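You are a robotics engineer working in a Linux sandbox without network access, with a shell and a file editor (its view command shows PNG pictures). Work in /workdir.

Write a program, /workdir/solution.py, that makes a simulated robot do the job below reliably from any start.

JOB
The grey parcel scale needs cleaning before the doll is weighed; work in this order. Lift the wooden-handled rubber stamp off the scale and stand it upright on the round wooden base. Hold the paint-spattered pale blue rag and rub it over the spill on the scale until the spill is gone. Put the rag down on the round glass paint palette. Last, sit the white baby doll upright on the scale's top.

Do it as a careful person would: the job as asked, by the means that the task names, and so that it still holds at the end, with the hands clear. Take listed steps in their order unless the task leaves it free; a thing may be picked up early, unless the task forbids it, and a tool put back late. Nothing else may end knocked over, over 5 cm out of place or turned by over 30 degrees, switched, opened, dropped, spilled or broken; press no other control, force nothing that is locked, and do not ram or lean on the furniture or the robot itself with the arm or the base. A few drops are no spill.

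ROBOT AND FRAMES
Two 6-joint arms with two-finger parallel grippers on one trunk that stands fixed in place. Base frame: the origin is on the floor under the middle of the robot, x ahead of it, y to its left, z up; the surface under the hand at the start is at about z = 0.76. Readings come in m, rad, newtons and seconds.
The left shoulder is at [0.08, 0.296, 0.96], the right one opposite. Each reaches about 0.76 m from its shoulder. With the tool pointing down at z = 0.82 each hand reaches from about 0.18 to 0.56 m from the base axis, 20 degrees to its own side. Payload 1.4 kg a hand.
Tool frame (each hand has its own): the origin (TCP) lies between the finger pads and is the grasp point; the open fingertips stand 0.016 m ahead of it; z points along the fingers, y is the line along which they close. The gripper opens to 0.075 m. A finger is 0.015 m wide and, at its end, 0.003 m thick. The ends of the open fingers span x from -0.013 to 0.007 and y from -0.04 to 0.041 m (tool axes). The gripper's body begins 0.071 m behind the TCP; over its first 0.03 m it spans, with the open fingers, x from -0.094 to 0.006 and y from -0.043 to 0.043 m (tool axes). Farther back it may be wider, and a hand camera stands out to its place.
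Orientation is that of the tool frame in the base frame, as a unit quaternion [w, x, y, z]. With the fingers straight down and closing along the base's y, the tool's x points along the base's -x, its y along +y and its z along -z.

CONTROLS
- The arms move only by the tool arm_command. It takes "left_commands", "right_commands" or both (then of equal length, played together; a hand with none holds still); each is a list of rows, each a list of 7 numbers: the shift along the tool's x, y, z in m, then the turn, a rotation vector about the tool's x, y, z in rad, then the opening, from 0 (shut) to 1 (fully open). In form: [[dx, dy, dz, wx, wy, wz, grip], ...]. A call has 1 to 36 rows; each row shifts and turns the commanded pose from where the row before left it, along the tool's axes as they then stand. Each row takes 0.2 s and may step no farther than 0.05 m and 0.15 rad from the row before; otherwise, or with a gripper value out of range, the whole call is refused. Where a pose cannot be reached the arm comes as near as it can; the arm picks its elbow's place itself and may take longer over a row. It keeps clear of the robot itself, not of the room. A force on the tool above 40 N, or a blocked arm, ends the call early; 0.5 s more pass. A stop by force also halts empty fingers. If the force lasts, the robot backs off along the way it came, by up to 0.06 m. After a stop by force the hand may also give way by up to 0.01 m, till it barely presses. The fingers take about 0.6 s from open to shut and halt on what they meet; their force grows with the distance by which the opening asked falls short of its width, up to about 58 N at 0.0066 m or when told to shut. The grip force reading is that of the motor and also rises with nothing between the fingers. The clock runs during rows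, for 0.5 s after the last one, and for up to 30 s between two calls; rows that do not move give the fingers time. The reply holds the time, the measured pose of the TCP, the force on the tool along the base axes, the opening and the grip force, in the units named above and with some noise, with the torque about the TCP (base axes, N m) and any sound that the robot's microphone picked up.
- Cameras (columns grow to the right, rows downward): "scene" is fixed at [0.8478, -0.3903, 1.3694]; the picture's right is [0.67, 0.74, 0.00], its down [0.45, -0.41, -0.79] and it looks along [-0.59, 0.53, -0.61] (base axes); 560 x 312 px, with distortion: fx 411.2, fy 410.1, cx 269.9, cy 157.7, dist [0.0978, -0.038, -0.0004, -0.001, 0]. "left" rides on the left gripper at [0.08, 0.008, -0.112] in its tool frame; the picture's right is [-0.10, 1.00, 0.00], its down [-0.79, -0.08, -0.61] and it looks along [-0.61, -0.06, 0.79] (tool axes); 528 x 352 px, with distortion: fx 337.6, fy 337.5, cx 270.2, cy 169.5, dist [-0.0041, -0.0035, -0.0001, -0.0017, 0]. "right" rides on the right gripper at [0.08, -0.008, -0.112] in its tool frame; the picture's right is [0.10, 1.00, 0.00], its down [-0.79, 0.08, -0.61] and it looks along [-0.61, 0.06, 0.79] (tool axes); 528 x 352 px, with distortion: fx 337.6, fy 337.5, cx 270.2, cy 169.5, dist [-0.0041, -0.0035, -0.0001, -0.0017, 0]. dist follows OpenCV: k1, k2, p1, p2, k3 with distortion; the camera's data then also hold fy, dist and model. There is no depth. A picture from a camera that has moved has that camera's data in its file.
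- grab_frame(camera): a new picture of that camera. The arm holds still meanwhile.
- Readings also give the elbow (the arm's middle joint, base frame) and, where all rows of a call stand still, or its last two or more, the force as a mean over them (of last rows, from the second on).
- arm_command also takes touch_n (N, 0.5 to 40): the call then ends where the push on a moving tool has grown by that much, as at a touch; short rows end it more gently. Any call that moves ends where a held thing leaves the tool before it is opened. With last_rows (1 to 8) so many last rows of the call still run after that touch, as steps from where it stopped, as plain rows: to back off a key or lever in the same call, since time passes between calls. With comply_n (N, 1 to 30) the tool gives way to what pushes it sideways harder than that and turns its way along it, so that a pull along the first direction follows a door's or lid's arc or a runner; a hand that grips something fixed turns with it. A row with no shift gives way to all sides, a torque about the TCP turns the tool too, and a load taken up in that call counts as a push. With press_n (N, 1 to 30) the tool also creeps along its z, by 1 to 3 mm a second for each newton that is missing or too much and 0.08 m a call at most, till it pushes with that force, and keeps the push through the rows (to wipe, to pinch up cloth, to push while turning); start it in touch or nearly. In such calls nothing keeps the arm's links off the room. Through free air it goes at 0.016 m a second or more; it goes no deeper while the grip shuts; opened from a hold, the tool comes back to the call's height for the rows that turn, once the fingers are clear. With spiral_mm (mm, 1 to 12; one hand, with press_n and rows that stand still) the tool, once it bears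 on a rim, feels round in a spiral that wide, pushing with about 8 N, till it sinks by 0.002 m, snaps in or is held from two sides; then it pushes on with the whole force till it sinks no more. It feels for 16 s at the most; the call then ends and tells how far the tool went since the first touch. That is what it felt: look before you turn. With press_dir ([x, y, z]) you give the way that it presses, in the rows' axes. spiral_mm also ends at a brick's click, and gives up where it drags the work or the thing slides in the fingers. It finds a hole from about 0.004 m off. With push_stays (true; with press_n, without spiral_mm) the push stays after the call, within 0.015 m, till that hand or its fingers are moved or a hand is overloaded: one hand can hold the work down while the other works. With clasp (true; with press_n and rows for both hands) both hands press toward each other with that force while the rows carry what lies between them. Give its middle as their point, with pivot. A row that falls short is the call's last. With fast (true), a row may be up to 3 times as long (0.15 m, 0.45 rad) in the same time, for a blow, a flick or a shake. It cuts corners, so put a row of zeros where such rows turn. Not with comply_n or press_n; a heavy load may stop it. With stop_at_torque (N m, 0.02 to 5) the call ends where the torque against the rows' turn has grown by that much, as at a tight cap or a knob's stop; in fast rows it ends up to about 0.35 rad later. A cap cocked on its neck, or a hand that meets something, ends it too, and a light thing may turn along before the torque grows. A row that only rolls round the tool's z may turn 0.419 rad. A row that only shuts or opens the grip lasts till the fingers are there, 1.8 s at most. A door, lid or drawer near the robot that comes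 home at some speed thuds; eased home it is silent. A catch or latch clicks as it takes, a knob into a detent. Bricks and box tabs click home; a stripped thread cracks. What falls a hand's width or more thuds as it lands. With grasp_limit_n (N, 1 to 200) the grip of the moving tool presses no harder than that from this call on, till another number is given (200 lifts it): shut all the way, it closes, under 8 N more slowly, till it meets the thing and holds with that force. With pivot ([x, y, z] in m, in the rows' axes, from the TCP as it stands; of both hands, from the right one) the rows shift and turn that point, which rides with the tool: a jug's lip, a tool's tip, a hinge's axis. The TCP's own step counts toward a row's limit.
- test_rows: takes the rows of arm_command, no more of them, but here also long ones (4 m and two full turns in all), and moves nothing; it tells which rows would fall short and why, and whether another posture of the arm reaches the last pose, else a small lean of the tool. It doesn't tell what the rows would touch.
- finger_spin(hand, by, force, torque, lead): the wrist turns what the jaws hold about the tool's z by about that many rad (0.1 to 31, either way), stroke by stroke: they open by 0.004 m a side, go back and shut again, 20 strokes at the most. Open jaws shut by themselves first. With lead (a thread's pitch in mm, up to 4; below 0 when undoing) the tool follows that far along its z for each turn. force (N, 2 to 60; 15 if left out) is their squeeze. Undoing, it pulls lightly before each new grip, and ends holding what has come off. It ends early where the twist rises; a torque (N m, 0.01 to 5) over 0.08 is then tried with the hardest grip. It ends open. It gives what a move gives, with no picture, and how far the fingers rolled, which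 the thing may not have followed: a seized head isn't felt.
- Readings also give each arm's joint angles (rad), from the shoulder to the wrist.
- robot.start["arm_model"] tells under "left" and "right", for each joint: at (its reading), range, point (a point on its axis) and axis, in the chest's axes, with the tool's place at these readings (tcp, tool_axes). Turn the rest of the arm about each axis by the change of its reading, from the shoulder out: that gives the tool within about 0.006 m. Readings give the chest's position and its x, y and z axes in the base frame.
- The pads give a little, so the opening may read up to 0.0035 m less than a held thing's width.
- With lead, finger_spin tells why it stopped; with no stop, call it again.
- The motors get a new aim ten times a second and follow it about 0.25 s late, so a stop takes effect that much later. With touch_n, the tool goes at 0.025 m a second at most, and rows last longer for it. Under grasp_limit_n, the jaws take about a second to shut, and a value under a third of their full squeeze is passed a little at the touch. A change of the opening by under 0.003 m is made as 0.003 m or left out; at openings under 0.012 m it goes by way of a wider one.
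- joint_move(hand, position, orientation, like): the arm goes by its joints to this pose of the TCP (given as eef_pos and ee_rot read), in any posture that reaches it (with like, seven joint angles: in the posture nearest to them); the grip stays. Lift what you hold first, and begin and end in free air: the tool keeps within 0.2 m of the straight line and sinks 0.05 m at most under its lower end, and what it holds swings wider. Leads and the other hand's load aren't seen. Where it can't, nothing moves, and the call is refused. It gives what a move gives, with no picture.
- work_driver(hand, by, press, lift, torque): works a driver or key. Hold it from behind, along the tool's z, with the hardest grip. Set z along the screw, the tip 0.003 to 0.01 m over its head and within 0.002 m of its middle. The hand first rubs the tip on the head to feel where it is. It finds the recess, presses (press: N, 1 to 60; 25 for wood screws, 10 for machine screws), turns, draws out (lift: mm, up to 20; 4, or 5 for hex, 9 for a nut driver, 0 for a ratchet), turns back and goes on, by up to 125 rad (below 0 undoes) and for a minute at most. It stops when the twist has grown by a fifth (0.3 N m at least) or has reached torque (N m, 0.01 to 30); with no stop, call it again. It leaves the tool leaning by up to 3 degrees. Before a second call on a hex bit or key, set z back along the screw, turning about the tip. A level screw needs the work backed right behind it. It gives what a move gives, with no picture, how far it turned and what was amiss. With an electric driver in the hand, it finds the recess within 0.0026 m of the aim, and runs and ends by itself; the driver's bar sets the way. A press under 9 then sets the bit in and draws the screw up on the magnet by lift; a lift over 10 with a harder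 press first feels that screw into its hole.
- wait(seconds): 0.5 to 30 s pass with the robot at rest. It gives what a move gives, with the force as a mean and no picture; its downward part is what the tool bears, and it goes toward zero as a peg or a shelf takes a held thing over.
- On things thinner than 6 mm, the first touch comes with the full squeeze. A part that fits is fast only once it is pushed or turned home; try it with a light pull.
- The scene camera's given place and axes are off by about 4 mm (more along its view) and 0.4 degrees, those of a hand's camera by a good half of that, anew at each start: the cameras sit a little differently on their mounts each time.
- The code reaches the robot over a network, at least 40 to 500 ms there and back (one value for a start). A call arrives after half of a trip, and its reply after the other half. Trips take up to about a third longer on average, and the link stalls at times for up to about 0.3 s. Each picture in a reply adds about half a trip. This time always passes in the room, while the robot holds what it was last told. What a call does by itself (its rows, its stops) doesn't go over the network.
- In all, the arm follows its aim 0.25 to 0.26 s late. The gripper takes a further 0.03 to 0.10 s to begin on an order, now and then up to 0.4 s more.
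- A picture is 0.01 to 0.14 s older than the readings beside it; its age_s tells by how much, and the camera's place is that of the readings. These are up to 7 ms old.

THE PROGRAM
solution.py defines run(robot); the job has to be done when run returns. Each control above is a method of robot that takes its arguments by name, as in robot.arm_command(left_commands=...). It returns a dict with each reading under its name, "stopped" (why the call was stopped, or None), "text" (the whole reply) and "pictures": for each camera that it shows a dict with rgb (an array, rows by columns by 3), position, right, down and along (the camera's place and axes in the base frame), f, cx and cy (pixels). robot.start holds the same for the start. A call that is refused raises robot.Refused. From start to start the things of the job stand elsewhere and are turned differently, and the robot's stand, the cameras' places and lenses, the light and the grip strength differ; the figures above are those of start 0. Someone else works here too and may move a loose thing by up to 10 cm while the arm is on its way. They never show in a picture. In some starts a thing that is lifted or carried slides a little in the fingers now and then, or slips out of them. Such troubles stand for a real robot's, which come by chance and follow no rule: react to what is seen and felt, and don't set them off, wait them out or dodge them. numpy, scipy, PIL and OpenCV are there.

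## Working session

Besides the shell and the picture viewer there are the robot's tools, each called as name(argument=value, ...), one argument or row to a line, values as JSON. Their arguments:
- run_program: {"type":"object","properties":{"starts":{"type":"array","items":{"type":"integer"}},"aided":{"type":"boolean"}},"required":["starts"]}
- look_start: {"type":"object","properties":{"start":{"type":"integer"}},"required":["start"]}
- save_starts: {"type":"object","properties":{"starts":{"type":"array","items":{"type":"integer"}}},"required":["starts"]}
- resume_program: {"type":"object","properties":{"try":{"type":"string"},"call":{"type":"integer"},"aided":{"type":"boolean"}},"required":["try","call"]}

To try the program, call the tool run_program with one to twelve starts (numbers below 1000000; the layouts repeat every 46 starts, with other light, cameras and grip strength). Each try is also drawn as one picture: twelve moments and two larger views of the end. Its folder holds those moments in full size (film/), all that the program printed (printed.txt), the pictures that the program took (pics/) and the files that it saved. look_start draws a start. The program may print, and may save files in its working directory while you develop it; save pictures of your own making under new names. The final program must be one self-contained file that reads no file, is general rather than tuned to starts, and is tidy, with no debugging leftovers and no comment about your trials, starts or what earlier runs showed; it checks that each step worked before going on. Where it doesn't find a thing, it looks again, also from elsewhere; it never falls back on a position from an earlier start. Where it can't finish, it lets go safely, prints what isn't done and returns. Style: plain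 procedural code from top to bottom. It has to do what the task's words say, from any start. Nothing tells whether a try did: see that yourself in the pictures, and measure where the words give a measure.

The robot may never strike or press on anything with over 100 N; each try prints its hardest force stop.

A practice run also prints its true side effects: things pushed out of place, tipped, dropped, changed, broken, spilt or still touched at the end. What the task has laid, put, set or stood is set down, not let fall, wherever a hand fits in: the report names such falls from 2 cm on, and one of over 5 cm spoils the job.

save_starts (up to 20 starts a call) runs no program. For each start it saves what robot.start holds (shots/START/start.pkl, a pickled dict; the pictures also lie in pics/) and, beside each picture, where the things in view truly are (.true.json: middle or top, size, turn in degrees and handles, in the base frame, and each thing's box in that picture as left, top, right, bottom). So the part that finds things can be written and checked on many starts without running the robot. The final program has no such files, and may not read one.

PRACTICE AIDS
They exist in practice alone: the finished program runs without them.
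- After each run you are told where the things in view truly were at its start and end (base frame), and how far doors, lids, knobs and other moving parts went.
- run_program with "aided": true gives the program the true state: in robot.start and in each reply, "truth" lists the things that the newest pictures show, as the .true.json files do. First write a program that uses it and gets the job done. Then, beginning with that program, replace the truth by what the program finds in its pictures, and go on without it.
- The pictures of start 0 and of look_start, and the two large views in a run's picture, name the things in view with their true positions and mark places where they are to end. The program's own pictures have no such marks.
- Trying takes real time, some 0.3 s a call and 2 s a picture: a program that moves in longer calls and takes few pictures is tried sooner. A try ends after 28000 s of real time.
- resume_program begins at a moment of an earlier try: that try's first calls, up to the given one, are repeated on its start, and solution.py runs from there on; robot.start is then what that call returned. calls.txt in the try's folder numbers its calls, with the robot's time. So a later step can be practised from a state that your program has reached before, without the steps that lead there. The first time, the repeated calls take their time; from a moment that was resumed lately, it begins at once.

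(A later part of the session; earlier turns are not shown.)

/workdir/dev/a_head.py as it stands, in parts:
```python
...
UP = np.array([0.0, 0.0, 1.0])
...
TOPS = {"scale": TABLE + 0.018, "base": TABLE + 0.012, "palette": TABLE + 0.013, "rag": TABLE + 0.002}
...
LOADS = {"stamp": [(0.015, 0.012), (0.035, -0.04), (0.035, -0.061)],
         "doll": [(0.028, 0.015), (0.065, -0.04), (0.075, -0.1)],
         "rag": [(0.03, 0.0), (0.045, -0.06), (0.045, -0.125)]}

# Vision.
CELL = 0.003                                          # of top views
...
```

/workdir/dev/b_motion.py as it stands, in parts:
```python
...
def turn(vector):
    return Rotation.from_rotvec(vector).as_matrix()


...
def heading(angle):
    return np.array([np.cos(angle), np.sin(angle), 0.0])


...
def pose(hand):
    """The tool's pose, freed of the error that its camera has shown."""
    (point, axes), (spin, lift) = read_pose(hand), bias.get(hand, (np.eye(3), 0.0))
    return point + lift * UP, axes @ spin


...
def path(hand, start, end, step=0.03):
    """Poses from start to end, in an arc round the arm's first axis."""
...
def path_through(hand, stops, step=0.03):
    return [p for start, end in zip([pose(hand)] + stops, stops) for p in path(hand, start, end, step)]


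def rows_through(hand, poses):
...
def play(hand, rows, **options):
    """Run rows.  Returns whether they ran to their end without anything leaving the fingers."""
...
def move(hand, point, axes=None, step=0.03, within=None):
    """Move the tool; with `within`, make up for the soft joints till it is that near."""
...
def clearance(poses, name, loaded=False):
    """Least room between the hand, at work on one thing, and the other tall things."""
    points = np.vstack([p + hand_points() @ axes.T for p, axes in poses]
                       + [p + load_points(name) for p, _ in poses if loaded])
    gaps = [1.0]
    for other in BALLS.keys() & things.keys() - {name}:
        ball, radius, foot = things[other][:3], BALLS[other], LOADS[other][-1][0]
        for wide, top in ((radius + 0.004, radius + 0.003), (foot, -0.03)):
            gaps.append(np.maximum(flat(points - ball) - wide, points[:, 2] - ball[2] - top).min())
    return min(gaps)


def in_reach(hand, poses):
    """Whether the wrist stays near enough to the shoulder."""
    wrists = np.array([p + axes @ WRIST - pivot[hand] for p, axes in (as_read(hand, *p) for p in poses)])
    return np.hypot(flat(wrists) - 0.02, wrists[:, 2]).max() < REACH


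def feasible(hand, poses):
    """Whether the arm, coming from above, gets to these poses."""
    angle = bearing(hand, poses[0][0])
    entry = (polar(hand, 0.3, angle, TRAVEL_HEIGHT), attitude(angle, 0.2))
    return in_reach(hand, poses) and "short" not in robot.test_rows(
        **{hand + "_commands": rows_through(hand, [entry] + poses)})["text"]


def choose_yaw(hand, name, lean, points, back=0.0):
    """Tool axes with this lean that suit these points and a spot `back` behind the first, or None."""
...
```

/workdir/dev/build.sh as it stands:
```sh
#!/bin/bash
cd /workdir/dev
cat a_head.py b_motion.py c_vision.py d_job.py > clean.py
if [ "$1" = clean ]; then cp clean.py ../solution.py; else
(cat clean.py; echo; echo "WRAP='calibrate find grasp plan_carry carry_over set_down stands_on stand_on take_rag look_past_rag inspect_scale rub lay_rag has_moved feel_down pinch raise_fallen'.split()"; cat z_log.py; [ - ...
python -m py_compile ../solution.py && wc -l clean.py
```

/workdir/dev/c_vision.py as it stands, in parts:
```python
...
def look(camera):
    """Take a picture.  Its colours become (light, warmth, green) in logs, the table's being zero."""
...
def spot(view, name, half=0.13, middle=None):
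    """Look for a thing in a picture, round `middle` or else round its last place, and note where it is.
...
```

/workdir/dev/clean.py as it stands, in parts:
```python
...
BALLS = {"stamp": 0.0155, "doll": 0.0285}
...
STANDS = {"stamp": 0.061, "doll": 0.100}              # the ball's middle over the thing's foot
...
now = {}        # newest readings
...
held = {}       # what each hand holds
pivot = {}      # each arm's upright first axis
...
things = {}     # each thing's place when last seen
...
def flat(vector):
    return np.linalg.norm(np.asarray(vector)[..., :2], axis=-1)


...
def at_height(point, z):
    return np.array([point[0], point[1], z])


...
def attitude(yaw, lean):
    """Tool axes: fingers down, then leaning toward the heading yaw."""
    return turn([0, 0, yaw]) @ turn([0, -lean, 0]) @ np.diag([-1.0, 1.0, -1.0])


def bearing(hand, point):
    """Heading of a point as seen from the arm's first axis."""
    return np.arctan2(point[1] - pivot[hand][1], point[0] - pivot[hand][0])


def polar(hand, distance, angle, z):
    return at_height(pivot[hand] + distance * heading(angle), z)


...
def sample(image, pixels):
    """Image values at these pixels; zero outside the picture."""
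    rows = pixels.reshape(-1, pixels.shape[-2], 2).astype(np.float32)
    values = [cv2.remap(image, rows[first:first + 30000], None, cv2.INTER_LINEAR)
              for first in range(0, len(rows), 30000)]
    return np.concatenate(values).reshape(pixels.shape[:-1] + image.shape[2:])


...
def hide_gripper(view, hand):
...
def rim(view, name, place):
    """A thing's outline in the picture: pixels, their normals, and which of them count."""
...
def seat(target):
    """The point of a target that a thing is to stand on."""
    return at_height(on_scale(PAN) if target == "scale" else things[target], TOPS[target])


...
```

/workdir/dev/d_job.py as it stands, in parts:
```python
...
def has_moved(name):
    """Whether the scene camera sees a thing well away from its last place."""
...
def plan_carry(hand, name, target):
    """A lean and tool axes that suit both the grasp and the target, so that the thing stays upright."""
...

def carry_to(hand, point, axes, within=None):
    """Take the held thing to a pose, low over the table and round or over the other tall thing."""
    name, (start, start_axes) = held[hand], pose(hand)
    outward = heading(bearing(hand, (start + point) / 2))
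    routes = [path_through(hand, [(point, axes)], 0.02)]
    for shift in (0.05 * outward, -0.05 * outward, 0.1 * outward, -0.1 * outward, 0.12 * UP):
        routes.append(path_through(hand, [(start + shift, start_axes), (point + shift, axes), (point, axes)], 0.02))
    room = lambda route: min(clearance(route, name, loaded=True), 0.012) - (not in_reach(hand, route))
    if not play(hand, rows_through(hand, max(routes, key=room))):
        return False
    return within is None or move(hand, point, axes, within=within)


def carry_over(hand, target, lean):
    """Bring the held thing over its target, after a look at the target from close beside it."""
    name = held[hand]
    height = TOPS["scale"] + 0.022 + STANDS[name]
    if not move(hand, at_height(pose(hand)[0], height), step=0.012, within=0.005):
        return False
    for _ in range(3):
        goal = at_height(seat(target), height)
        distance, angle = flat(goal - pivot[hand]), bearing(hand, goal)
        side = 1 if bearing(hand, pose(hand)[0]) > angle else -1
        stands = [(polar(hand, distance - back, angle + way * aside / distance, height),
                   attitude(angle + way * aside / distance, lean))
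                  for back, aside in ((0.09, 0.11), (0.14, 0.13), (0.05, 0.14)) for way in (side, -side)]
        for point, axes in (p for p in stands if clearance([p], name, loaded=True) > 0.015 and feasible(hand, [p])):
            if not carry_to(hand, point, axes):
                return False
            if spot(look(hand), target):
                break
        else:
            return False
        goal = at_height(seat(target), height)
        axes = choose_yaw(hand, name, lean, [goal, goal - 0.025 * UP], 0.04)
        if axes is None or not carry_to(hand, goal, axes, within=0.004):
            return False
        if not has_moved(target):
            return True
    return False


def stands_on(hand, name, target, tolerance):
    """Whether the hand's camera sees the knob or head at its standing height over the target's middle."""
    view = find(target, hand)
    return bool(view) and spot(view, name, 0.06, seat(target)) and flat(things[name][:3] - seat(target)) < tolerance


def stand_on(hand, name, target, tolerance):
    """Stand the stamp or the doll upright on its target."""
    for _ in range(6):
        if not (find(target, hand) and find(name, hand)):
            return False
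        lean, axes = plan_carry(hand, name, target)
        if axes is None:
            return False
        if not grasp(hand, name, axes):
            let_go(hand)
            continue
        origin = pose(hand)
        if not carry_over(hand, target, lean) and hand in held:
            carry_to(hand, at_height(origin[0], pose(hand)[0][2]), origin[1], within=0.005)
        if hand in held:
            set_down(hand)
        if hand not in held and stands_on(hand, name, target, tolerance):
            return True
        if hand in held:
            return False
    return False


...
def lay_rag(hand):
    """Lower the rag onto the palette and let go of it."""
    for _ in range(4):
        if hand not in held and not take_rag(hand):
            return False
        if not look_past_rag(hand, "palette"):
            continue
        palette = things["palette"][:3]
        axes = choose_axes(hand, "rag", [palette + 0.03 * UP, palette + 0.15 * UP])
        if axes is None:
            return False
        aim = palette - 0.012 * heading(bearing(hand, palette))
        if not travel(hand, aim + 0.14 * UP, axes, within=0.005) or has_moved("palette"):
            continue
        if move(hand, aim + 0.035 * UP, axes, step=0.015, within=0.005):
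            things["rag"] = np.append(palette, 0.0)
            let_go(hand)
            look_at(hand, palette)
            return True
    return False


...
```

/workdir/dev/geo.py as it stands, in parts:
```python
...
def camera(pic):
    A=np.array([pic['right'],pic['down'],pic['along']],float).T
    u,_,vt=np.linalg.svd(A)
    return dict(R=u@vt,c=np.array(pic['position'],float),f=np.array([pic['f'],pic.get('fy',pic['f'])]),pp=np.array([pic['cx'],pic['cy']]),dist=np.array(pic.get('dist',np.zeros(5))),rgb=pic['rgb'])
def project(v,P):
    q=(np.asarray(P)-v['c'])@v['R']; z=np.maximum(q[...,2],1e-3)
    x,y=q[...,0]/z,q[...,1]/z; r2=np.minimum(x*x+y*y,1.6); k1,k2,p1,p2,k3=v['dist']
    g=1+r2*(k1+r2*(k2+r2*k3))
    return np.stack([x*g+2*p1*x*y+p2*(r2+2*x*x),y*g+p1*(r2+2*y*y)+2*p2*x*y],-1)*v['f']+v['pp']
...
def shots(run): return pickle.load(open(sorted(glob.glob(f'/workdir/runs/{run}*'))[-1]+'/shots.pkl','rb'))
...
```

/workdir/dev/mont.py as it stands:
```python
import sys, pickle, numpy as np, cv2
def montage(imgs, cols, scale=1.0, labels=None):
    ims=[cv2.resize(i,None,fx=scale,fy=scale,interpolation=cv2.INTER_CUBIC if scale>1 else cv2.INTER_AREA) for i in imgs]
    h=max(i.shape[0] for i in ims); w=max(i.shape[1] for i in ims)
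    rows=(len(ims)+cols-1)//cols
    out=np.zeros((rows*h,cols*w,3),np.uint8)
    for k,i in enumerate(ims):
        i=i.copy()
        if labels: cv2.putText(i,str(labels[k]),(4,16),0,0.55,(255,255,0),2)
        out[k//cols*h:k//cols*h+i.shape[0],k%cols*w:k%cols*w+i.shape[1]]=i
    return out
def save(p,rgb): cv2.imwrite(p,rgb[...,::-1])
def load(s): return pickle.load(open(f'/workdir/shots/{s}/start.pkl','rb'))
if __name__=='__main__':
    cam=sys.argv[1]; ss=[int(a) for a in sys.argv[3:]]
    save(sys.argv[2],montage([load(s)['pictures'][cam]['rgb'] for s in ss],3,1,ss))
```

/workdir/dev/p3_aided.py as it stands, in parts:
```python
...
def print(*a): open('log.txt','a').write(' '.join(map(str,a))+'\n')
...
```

View /workdir/dev/m1.png

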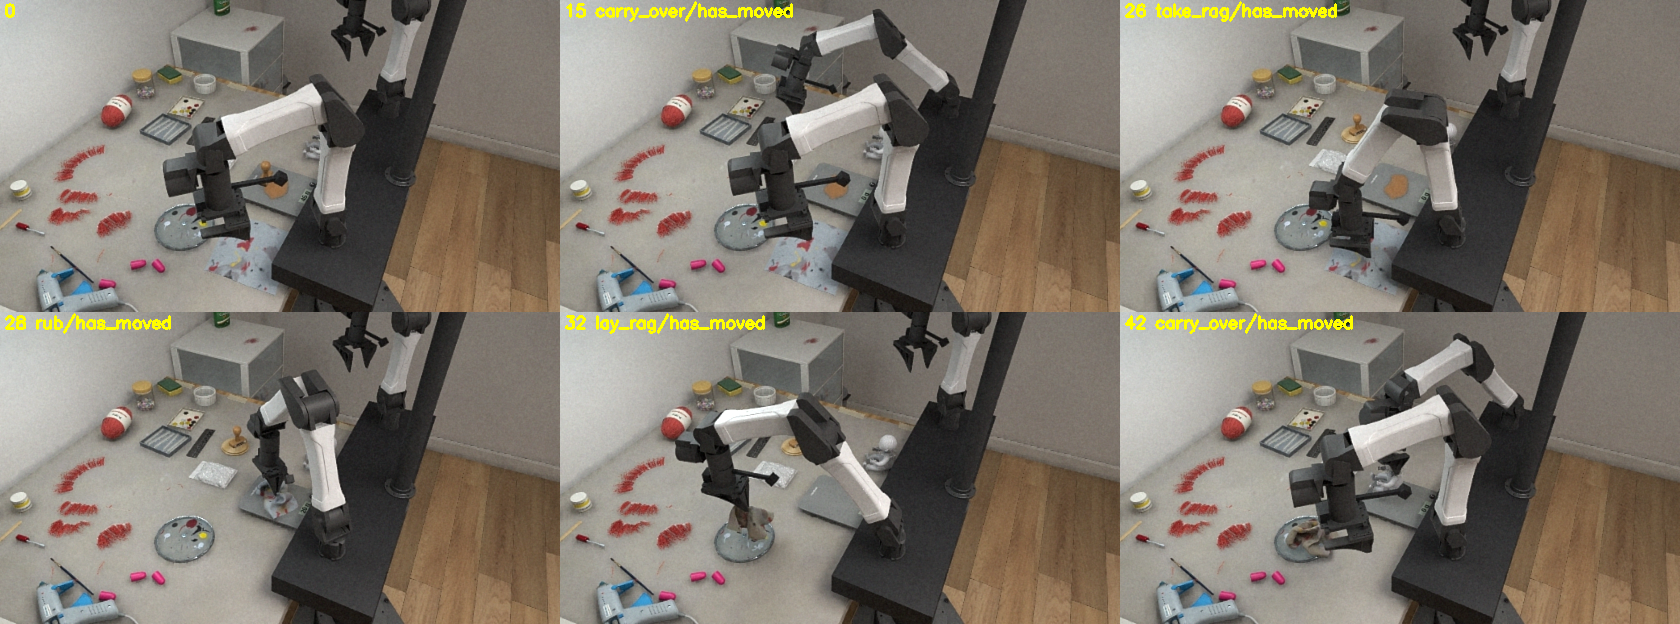

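```bash
cd /workdir/dev; cat geo.py | head -40; python - <<'E'
from mont import *
import numpy as np
for s in range(20):
    try: d=load(s)
    except Exception as e: print(s,'none'); continue
    p=d['pictures']['scene']; print(s,np.round(p['position'],2),end='; ')
am=d['arm_model']['left']
for k in am: print(k,np.round(np.array(am[k],dtype=float),3).tolist())
E
python - <<'E'
import pickle,sys
sys.path.insert(0,'/workdir/dev')
from mont import *
ims=[]
for r,i in (('010_start1',0),('010_start14',28)):
    S=pickle.load(open(f'/workdir/runs/{r}/shots.pkl','rb')); p=S[i]['pic']
    im=cv2.resize(p['rgb'],None,fx=1.6,fy=1.6,interpolation=cv2.INTER_CUBIC)
    im=np.clip(255*(im/255.)**0.6,0,255).astype(np.uint8)
    K=np.array([[p['f'],0,p['cx']],[0,p.get('fy',p['f']),p['cy']],[0,0,1]]);R=np.array([p['right'],p['down'],p['along']])
    def pr(P):
        q,_=cv2.projectPoints((np.array(P,float)-p['position'])@R.T,np.zeros(3),np.zeros(3),K,np.array(p['dist'],float)); return (q[:,0]*1.6).round().astype(np.int32)
    for z,c in ((0.76,(255,0,0)),(0.84,(0,255,0))):
        cv2.polylines(im,[pr([(0.13,y,z) for y in np.linspace(-.4,.4,9)]+[(-0.05,.4,z)])],False,c,1)
    ims.append(im)
save('/workdir/dev/m1.png',montage(ims,2))
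E
```

```text
import numpy as np, cv2, pickle, glob
from scipy.spatial.transform import Rotation as Rot
from scipy.optimize import least_squares
from scipy.ndimage import map_coordinates
from mont import *
def rv(v): return Rot.from_rotvec(v).as_matrix()
def camera(pic):
    A=np.array([pic['right'],pic['down'],pic['along']],float).T
    u,_,vt=np.linalg.svd(A)
    return dict(R=u@vt,c=np.array(pic['position'],float),f=np.array([pic['f'],pic.get('fy',pic['f'])]),pp=np.array([pic['cx'],pic['cy']]),dist=np.array(pic.get('dist',np.zeros(5))),rgb=pic['rgb'])
def project(v,P):
    q=(np.asarray(P)-v['c'])@v['R']; z=np.maximum(q[...,2],1e-3)
    x,y=q[...,0]/z,q[...,1]/z; r2=np.minimum(x*x+y*y,1.6); k1,k2,p1,p2,k3=v['dist']
    g=1+r2*(k1+r2*(k2+r2*k3))
    return np.stack([x*g+2*p1*x*y+p2*(r2+2*x*x),y*g+p1*(r2+2*y*y)+2*p2*x*y],-1)*v['f']+v['pp']
def top(v,z,x0,x1,y0,y1,res):
    X,Y=np.meshgrid(np.arange(x0,x1,res),np.arange(y0,y1,res),indexing='ij')
    uv=project(v,np.stack([X,Y,X*0+z],-1)).astype(np.float32)
    return cv2.remap(v['rgb'],uv[...,0],uv[...,1],cv2.INTER_CUBIC)
def shots(run): return pickle.load(open(sorted(glob.glob(f'/workdir/runs/{run}*'))[-1]+'/shots.pkl','rb'))
def tcp(r,h):
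    w,x,y,z=r[h+'_ee_rot']; return np.array(r[h+'_eef_pos']),Rot.from_quat([x,y,z,w]).as_matrix()
0 [ 0.85 -0.39  1.37]; 1 [0.58 0.71 1.5 ]; 2 [ 1.03 -0.18  1.47]; 3 [ 0.96 -0.19  1.4 ]; 4 [0.98 0.26 1.43]; 5 [ 1.   -0.09  1.39]; 6 [0.97 0.4  1.33]; 7 [1.08 0.35 1.38]; 8 [0.97 0.   1.48]; 9 [ 1.11 -0.22  1.34]; 10 [ 0.94 -0.25  1.43]; 11 [-0.2   0.46  1.45]; 12 [0.71 0.57 1.52]; 13 [ 0.97 -0.16  1.37]; 14 [-0.08  0.97  1.7 ]; 15 [0.95 0.47 1.36]; 16 [0.59 0.81 1.38]; 17 [-0.07  1.02  1.6 ]; 18 [0.95 0.5  1.36]; 19 [ 0.67 -0.26  1.6 ]; at [0.207, 0.28, 0.0, 1.472, 1.386, 1.577, 0.207]
range [[-2.583, 3.019], [-1.536, 2.059], [0.0, 0.0], [0.035, 3.054], [-1.536, 1.536], [0.035, 3.107], [-2.059, 2.059]]
point [[0.06, 0.3, -0.041], [0.08, 0.296, 0.0], [0.08, 0.296, 0.0], [0.151, 0.281, 0.254], [0.398, 0.229, 0.268], [0.436, 0.221, 0.194], [0.398, 0.229, 0.159]]
axis [[0.0, 0.0, -1.0], [0.205, 0.979, 0.0], [0.0, 0.0, 0.0], [0.205, 0.979, 0.0], [0.205, 0.979, 0.0], [0.979, -0.205, 0.003], [-0.005, -0.006, 1.0]]
slides [0.0, 0.0, 0.0, 0.0, 0.0, 0.0, 0.0]
tcp [0.355, 0.23, 0.028]
tool_axes [[-1.0, -0.0, -0.005], [-0.0, 1.0, 0.006], [0.005, 0.006, -1.0]]
```

View /workdir/dev/m1.png

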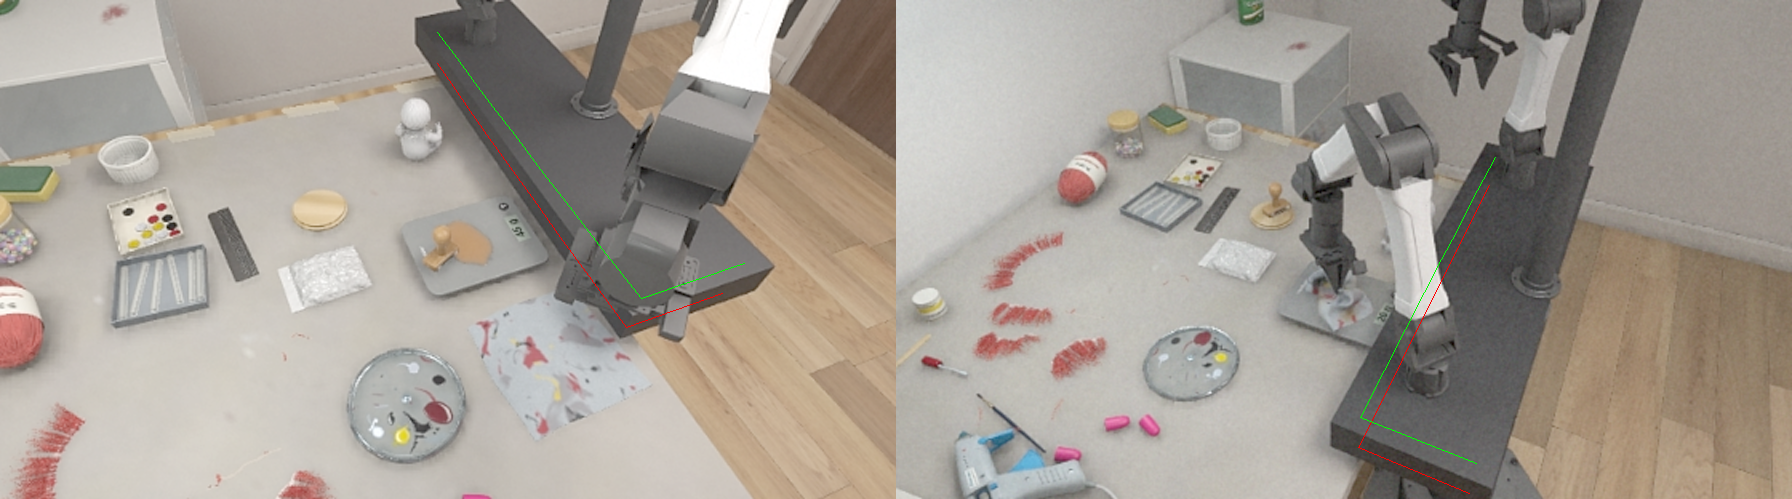

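```bash
cd /workdir/dev; python - <<'E'
import pickle
from geo import *
V=[camera(pickle.load(open(f'/workdir/runs/{r}/shots.pkl','rb'))[i]['pic']) for r,i in (('010_start1',0),('010_start14',28))]
for n,a,b in (('front right top',(415,17),(591,145)),('rear left top',(773,268),(582,481)),('front left bottom',(622,336),(436,447))):
    r=least_squares(lambda P:np.r_[project(V[0],P)-np.array(a)/1.6,project(V[1],P)-np.array(b)/1.6],[0.1,0,0.8]); print(n,r.x.round(3),r.fun.round(1))
for z in (0.85,0.86,0.87):
  r=least_squares(lambda P:project(V[1],np.r_[P,z])-np.array((436,424))/1.6,[0.1,0]); print(z,r.x.round(3))
E
```

```text
front right top [ 0.162 -0.451  0.846] [ 0.7  2.4  0.4 -2.7]
rear left top [-0.061  0.434  0.858] [ 0.2  1.4  0.7 -1.1]
front left bottom [0.161 0.426 0.784] [ 0.3  2.1  1.3 -1.8]
0.85 [0.16  0.436]
0.86 [0.158 0.442]
0.87 [0.155 0.449]
```

```bash
cd /workdir/dev; cat > t_vis.py <<'E'
import numpy as np
exec(open('clean.py').read())
pivot.update(left=np.array([0.06,0.3,0.96]),right=np.array([0.06,-0.3,0.96]))
CAM=np.array([[0.10,1,0],[-0.79,0.08,-0.61],[-0.61,0.06,0.79]]).T
def fake(hand,p,axes,name):
    x,y,z,w=Rotation.from_matrix(axes).as_quat(); now[hand+'_ee_rot']=[w,x,y,z]; now[hand+'_eef_pos']=p; now[hand+'_opening']=2*BALLS[name]; held[hand]=name
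    v=dict(axes=axes@CAM,eye=p+axes@[0.08,-0.008,-0.112],focal=np.array([337.,337]),centre=np.array([270,170.]),clear=np.ones((352,528),np.float32))
    hide_gripper(v,hand); return v
for name,target,place,leans in (('doll','scale',[0.30,0.14,0.778,0],(0.14,0.38,0.6)),('stamp','base',[0.55,-0.1,0.772,0],(0.28,0.6))):
  things[target]=np.array(place)
  for lean in leans:
    print(name,lean,'rows back, cols aside',np.arange(-0.2,0.21,0.04).round(2))
    for back in (0,0.04,0.08,0.12,0.16,0.2):
        row=[]
        for aside in np.arange(-0.2,0.21,0.04):
            goal=at_height(seat(target),0.8+STANDS[name]); d=flat(goal-pivot['right']); a=bearing('right',goal)+aside/d
            v=fake('right',polar('right',d-back,a,goal[2]),attitude(a,lean),name)
            px,_,_=rim(v,target,things[target]); row.append((sample(v['clear'],px)>0.9).mean())
        print(back,' '.join(f'{x:.2f}' for x in row))
E
python t_vis.py
```

```text
doll 0.14 rows back, cols aside [-0.2  -0.16 -0.12 -0.08 -0.04  0.    0.04  0.08  0.12  0.16  0.2 ]
0 0.15 0.12 0.10 0.10 0.10 0.17 0.14 0.13 0.11 0.10 0.09
0.04 0.18 0.15 0.10 0.16 0.31 0.26 0.14 0.13 0.15 0.12 0.14
0.08 0.24 0.13 0.11 0.35 0.46 0.24 0.16 0.21 0.13 0.12 0.22
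0.12 0.16 0.15 0.35 0.59 0.38 0.18 0.13 0.21 0.21 0.20 0.26
0.16 0.18 0.27 0.54 0.59 0.40 0.16 0.15 0.18 0.21 0.19 0.26
0.2 0.21 0.47 0.62 0.60 0.31 0.16 0.19 0.25 0.27 0.23 0.25
doll 0.38 rows back, cols aside [-0.2  -0.16 -0.12 -0.08 -0.04  0.    0.04  0.08  0.12  0.16  0.2 ]
0 0.14 0.10 0.09 0.06 0.06 0.06 0.07 0.10 0.10 0.08 0.08
0.04 0.13 0.12 0.10 0.08 0.12 0.15 0.08 0.13 0.12 0.10 0.10
0.08 0.19 0.14 0.12 0.19 0.34 0.17 0.16 0.16 0.15 0.13 0.13
0.12 0.23 0.16 0.24 0.54 0.37 0.11 0.15 0.25 0.18 0.16 0.18
0.16 0.21 0.18 0.46 0.56 0.29 0.12 0.13 0.21 0.25 0.24 0.25
0.2 0.20 0.40 0.59 0.49 0.24 0.07 0.10 0.18 0.26 0.26 0.24
doll 0.6 rows back, cols aside [-0.2  -0.16 -0.12 -0.08 -0.04  0.    0.04  0.08  0.12  0.16  0.2 ]
0 0.09 0.07 0.05 0.04 0.04 0.02 0.01 0.05 0.07 0.02 0.00
0.04 0.12 0.09 0.07 0.05 0.05 0.06 0.03 0.09 0.10 0.09 0.08
0.08 0.12 0.10 0.08 0.07 0.17 0.10 0.06 0.12 0.12 0.11 0.10
0.12 0.18 0.12 0.10 0.21 0.27 0.04 0.12 0.15 0.15 0.14 0.12
0.16 0.21 0.17 0.30 0.52 0.24 0.00 0.10 0.24 0.24 0.17 0.14
0.2 0.24 0.33 0.60 0.44 0.13 0.00 0.10 0.22 0.31 0.27 0.24
stamp 0.28 rows back, cols aside [-0.2  -0.16 -0.12 -0.08 -0.04  0.    0.04  0.08  0.12  0.16  0.2 ]
0 0.00 0.31 0.42 0.42 0.29 0.21 0.23 0.35 0.37 0.19 0.00
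0.04 0.27 0.54 0.83 0.71 0.48 0.00 0.46 0.56 0.58 0.38 0.17
0.08 0.44 0.71 1.00 0.56 0.31 0.06 0.38 0.65 1.00 0.63 0.37
0.12 0.60 1.00 0.75 0.44 0.21 0.00 0.31 0.58 1.00 0.79 0.50
0.16 0.79 0.88 0.56 0.33 0.06 0.19 0.23 0.48 0.73 1.00 0.62
0.2 1.00 0.63 0.40 0.06 0.23 0.21 0.13 0.33 0.58 1.00 0.77
stamp 0.6 rows back, cols aside [-0.2  -0.16 -0.12 -0.08 -0.04  0.    0.04  0.08  0.12  0.16  0.2 ]
0 0.00 0.13 0.29 0.33 0.19 0.06 0.13 0.27 0.21 0.00 0.00
0.04 0.00 0.35 0.50 0.42 0.29 0.06 0.23 0.33 0.42 0.25 0.00
0.08 0.35 0.60 1.00 0.63 0.35 0.00 0.42 0.56 0.69 0.42 0.25
0.12 0.52 0.79 0.94 0.56 0.27 0.00 0.38 0.67 1.00 0.73 0.46
0.16 0.69 1.00 0.87 0.48 0.23 0.00 0.37 0.63 1.00 1.00 0.60
0.2 1.00 1.00 0.69 0.42 0.12 0.00 0.31 0.56 1.00 1.00 0.77
```

```bash
cd /workdir/dev; python - <<'E'
import re
def sub(f,a,b):
    s=open(f).read(); assert s.count(a)==1,(f,a,s.count(a)); open(f,'w').write(s.replace(a,b))
sub('a_head.py','''# Vision.''','''# Where a hand that holds one of them sees its target from: so far short of it, so far beside it.
OUTLOOKS = {"stamp": np.array([0.10, 0.13]), "doll": np.array([0.15, 0.09])}

# Vision.''')
sub('a_head.py','''WRIST =''','''SLAB_FRONT, SLAB_TOP = 0.16, 0.855                    # of the slab that carries the arms
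WRIST =''')
sub('b_motion.py','''at work on one thing, and the other tall things."""''','''at work on one thing, and the slab or the other tall things."""''')
sub('b_motion.py','''    gaps = [1.0]
''','''    gaps = [np.maximum(points[:, 0] - SLAB_FRONT, points[:, 2] - SLAB_TOP).min()]
''')
s=open('d_job.py').read()
a=s.index('def carry_to('); b=s.index('def stands_on(')
s=s[:a]+'''def carry_to(hand, point, axes, within=None):
    """Take the held thing to a pose, low over the table and round or over what is in its way."""
    name, (start, start_axes) = held[hand], pose(hand)
    outward = heading(bearing(hand, (start + point) / 2))
    routes = [path_through(hand, [(point, axes)], 0.02)]
    for shift in (0.05 * outward, -0.05 * outward, 0.1 * outward, -0.1 * outward, 0.12 * UP):
        routes.append(path_through(hand, [(start + shift, start_axes), (point + shift, axes), (point, axes)], 0.02))
    risks = [sum(max(0.012 - clearance([p], name, loaded=True), 0.0) for p in route) + (not in_reach(hand, route))
             for route in routes]
    if not play(hand, rows_through(hand, routes[np.argmin(risks)])):
        return False
    return within is None or move(hand, point, axes, within=within)


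def look_past_load(hand, target, lean, height):
    """Find a target anew with the stamp or the doll in the hand, which hides the picture's middle."""
    name, goal = held[hand], seat(target)
    distance, angle = flat(goal - pivot[hand]), bearing(hand, goal)
    side = 1 if bearing(hand, pose(hand)[0]) > angle else -1
    for back, aside in OUTLOOKS[name] * [(1, side), (1.35, 1.35 * side), (1, -side), (0.7, 0.7 * side)]:
        turned = angle + aside / distance
        stop = polar(hand, distance - back, turned, height), attitude(turned, lean)
        if clearance([stop], name, loaded=True) > 0.015 and feasible(hand, [stop]):
            if not carry_to(hand, *stop):
                return False
            if spot(look(hand), target):
                return True
    return False


def carry_over(hand, target, lean, offset):
    """Bring the held thing over its target.  `offset` is by how much the arm, so leaning, has to aim past."""
    name, point = held[hand], pose(hand)[0]
    height = TOPS["scale"] + 0.022 + STANDS[name]
    lifted = np.array([max(point[0], SLAB_FRONT + LOADS[name][-1][0] + 0.02), point[1], height])
    if not move(hand, lifted, step=0.012, within=0.005):
        return False
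    for _ in range(3):
        if not look_past_load(hand, target, lean, height):
            return False
        swing = bearing(hand, seat(target)) - bearing(hand, point)
        goal = at_height(seat(target) + turn([0, 0, swing]) @ offset, height)
        axes = choose_yaw(hand, name, lean, [goal, goal - 0.025 * UP], 0.04)
        if axes is None or not carry_to(hand, goal, axes, within=0.004):
            return False
        if not has_moved(target):
            return True
    return False


'''+s[b:]
s=s.replace('''        lean, axes = plan_carry(hand, name, target)
        if axes is None:
            return False
''','''        seen = things[name][:3]
        lean, axes = plan_carry(hand, name, target)
        if axes is None:
            return False
''').replace('''        if not carry_over(hand, target, lean) and hand in held:''','''        offset = (origin[0] - seen) * (flat(origin[0] - seen) < 0.03)
        if not carry_over(hand, target, lean, offset) and hand in held:''').replace("aim = palette - 0.012 * heading(bearing(hand, palette))","aim = palette")
open('d_job.py','w').write(s)
E
sed -i 's/carry_over set_down/carry_over look_past_load set_down/' build.sh; ./build.sh
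```

```text
1016 clean.py
```

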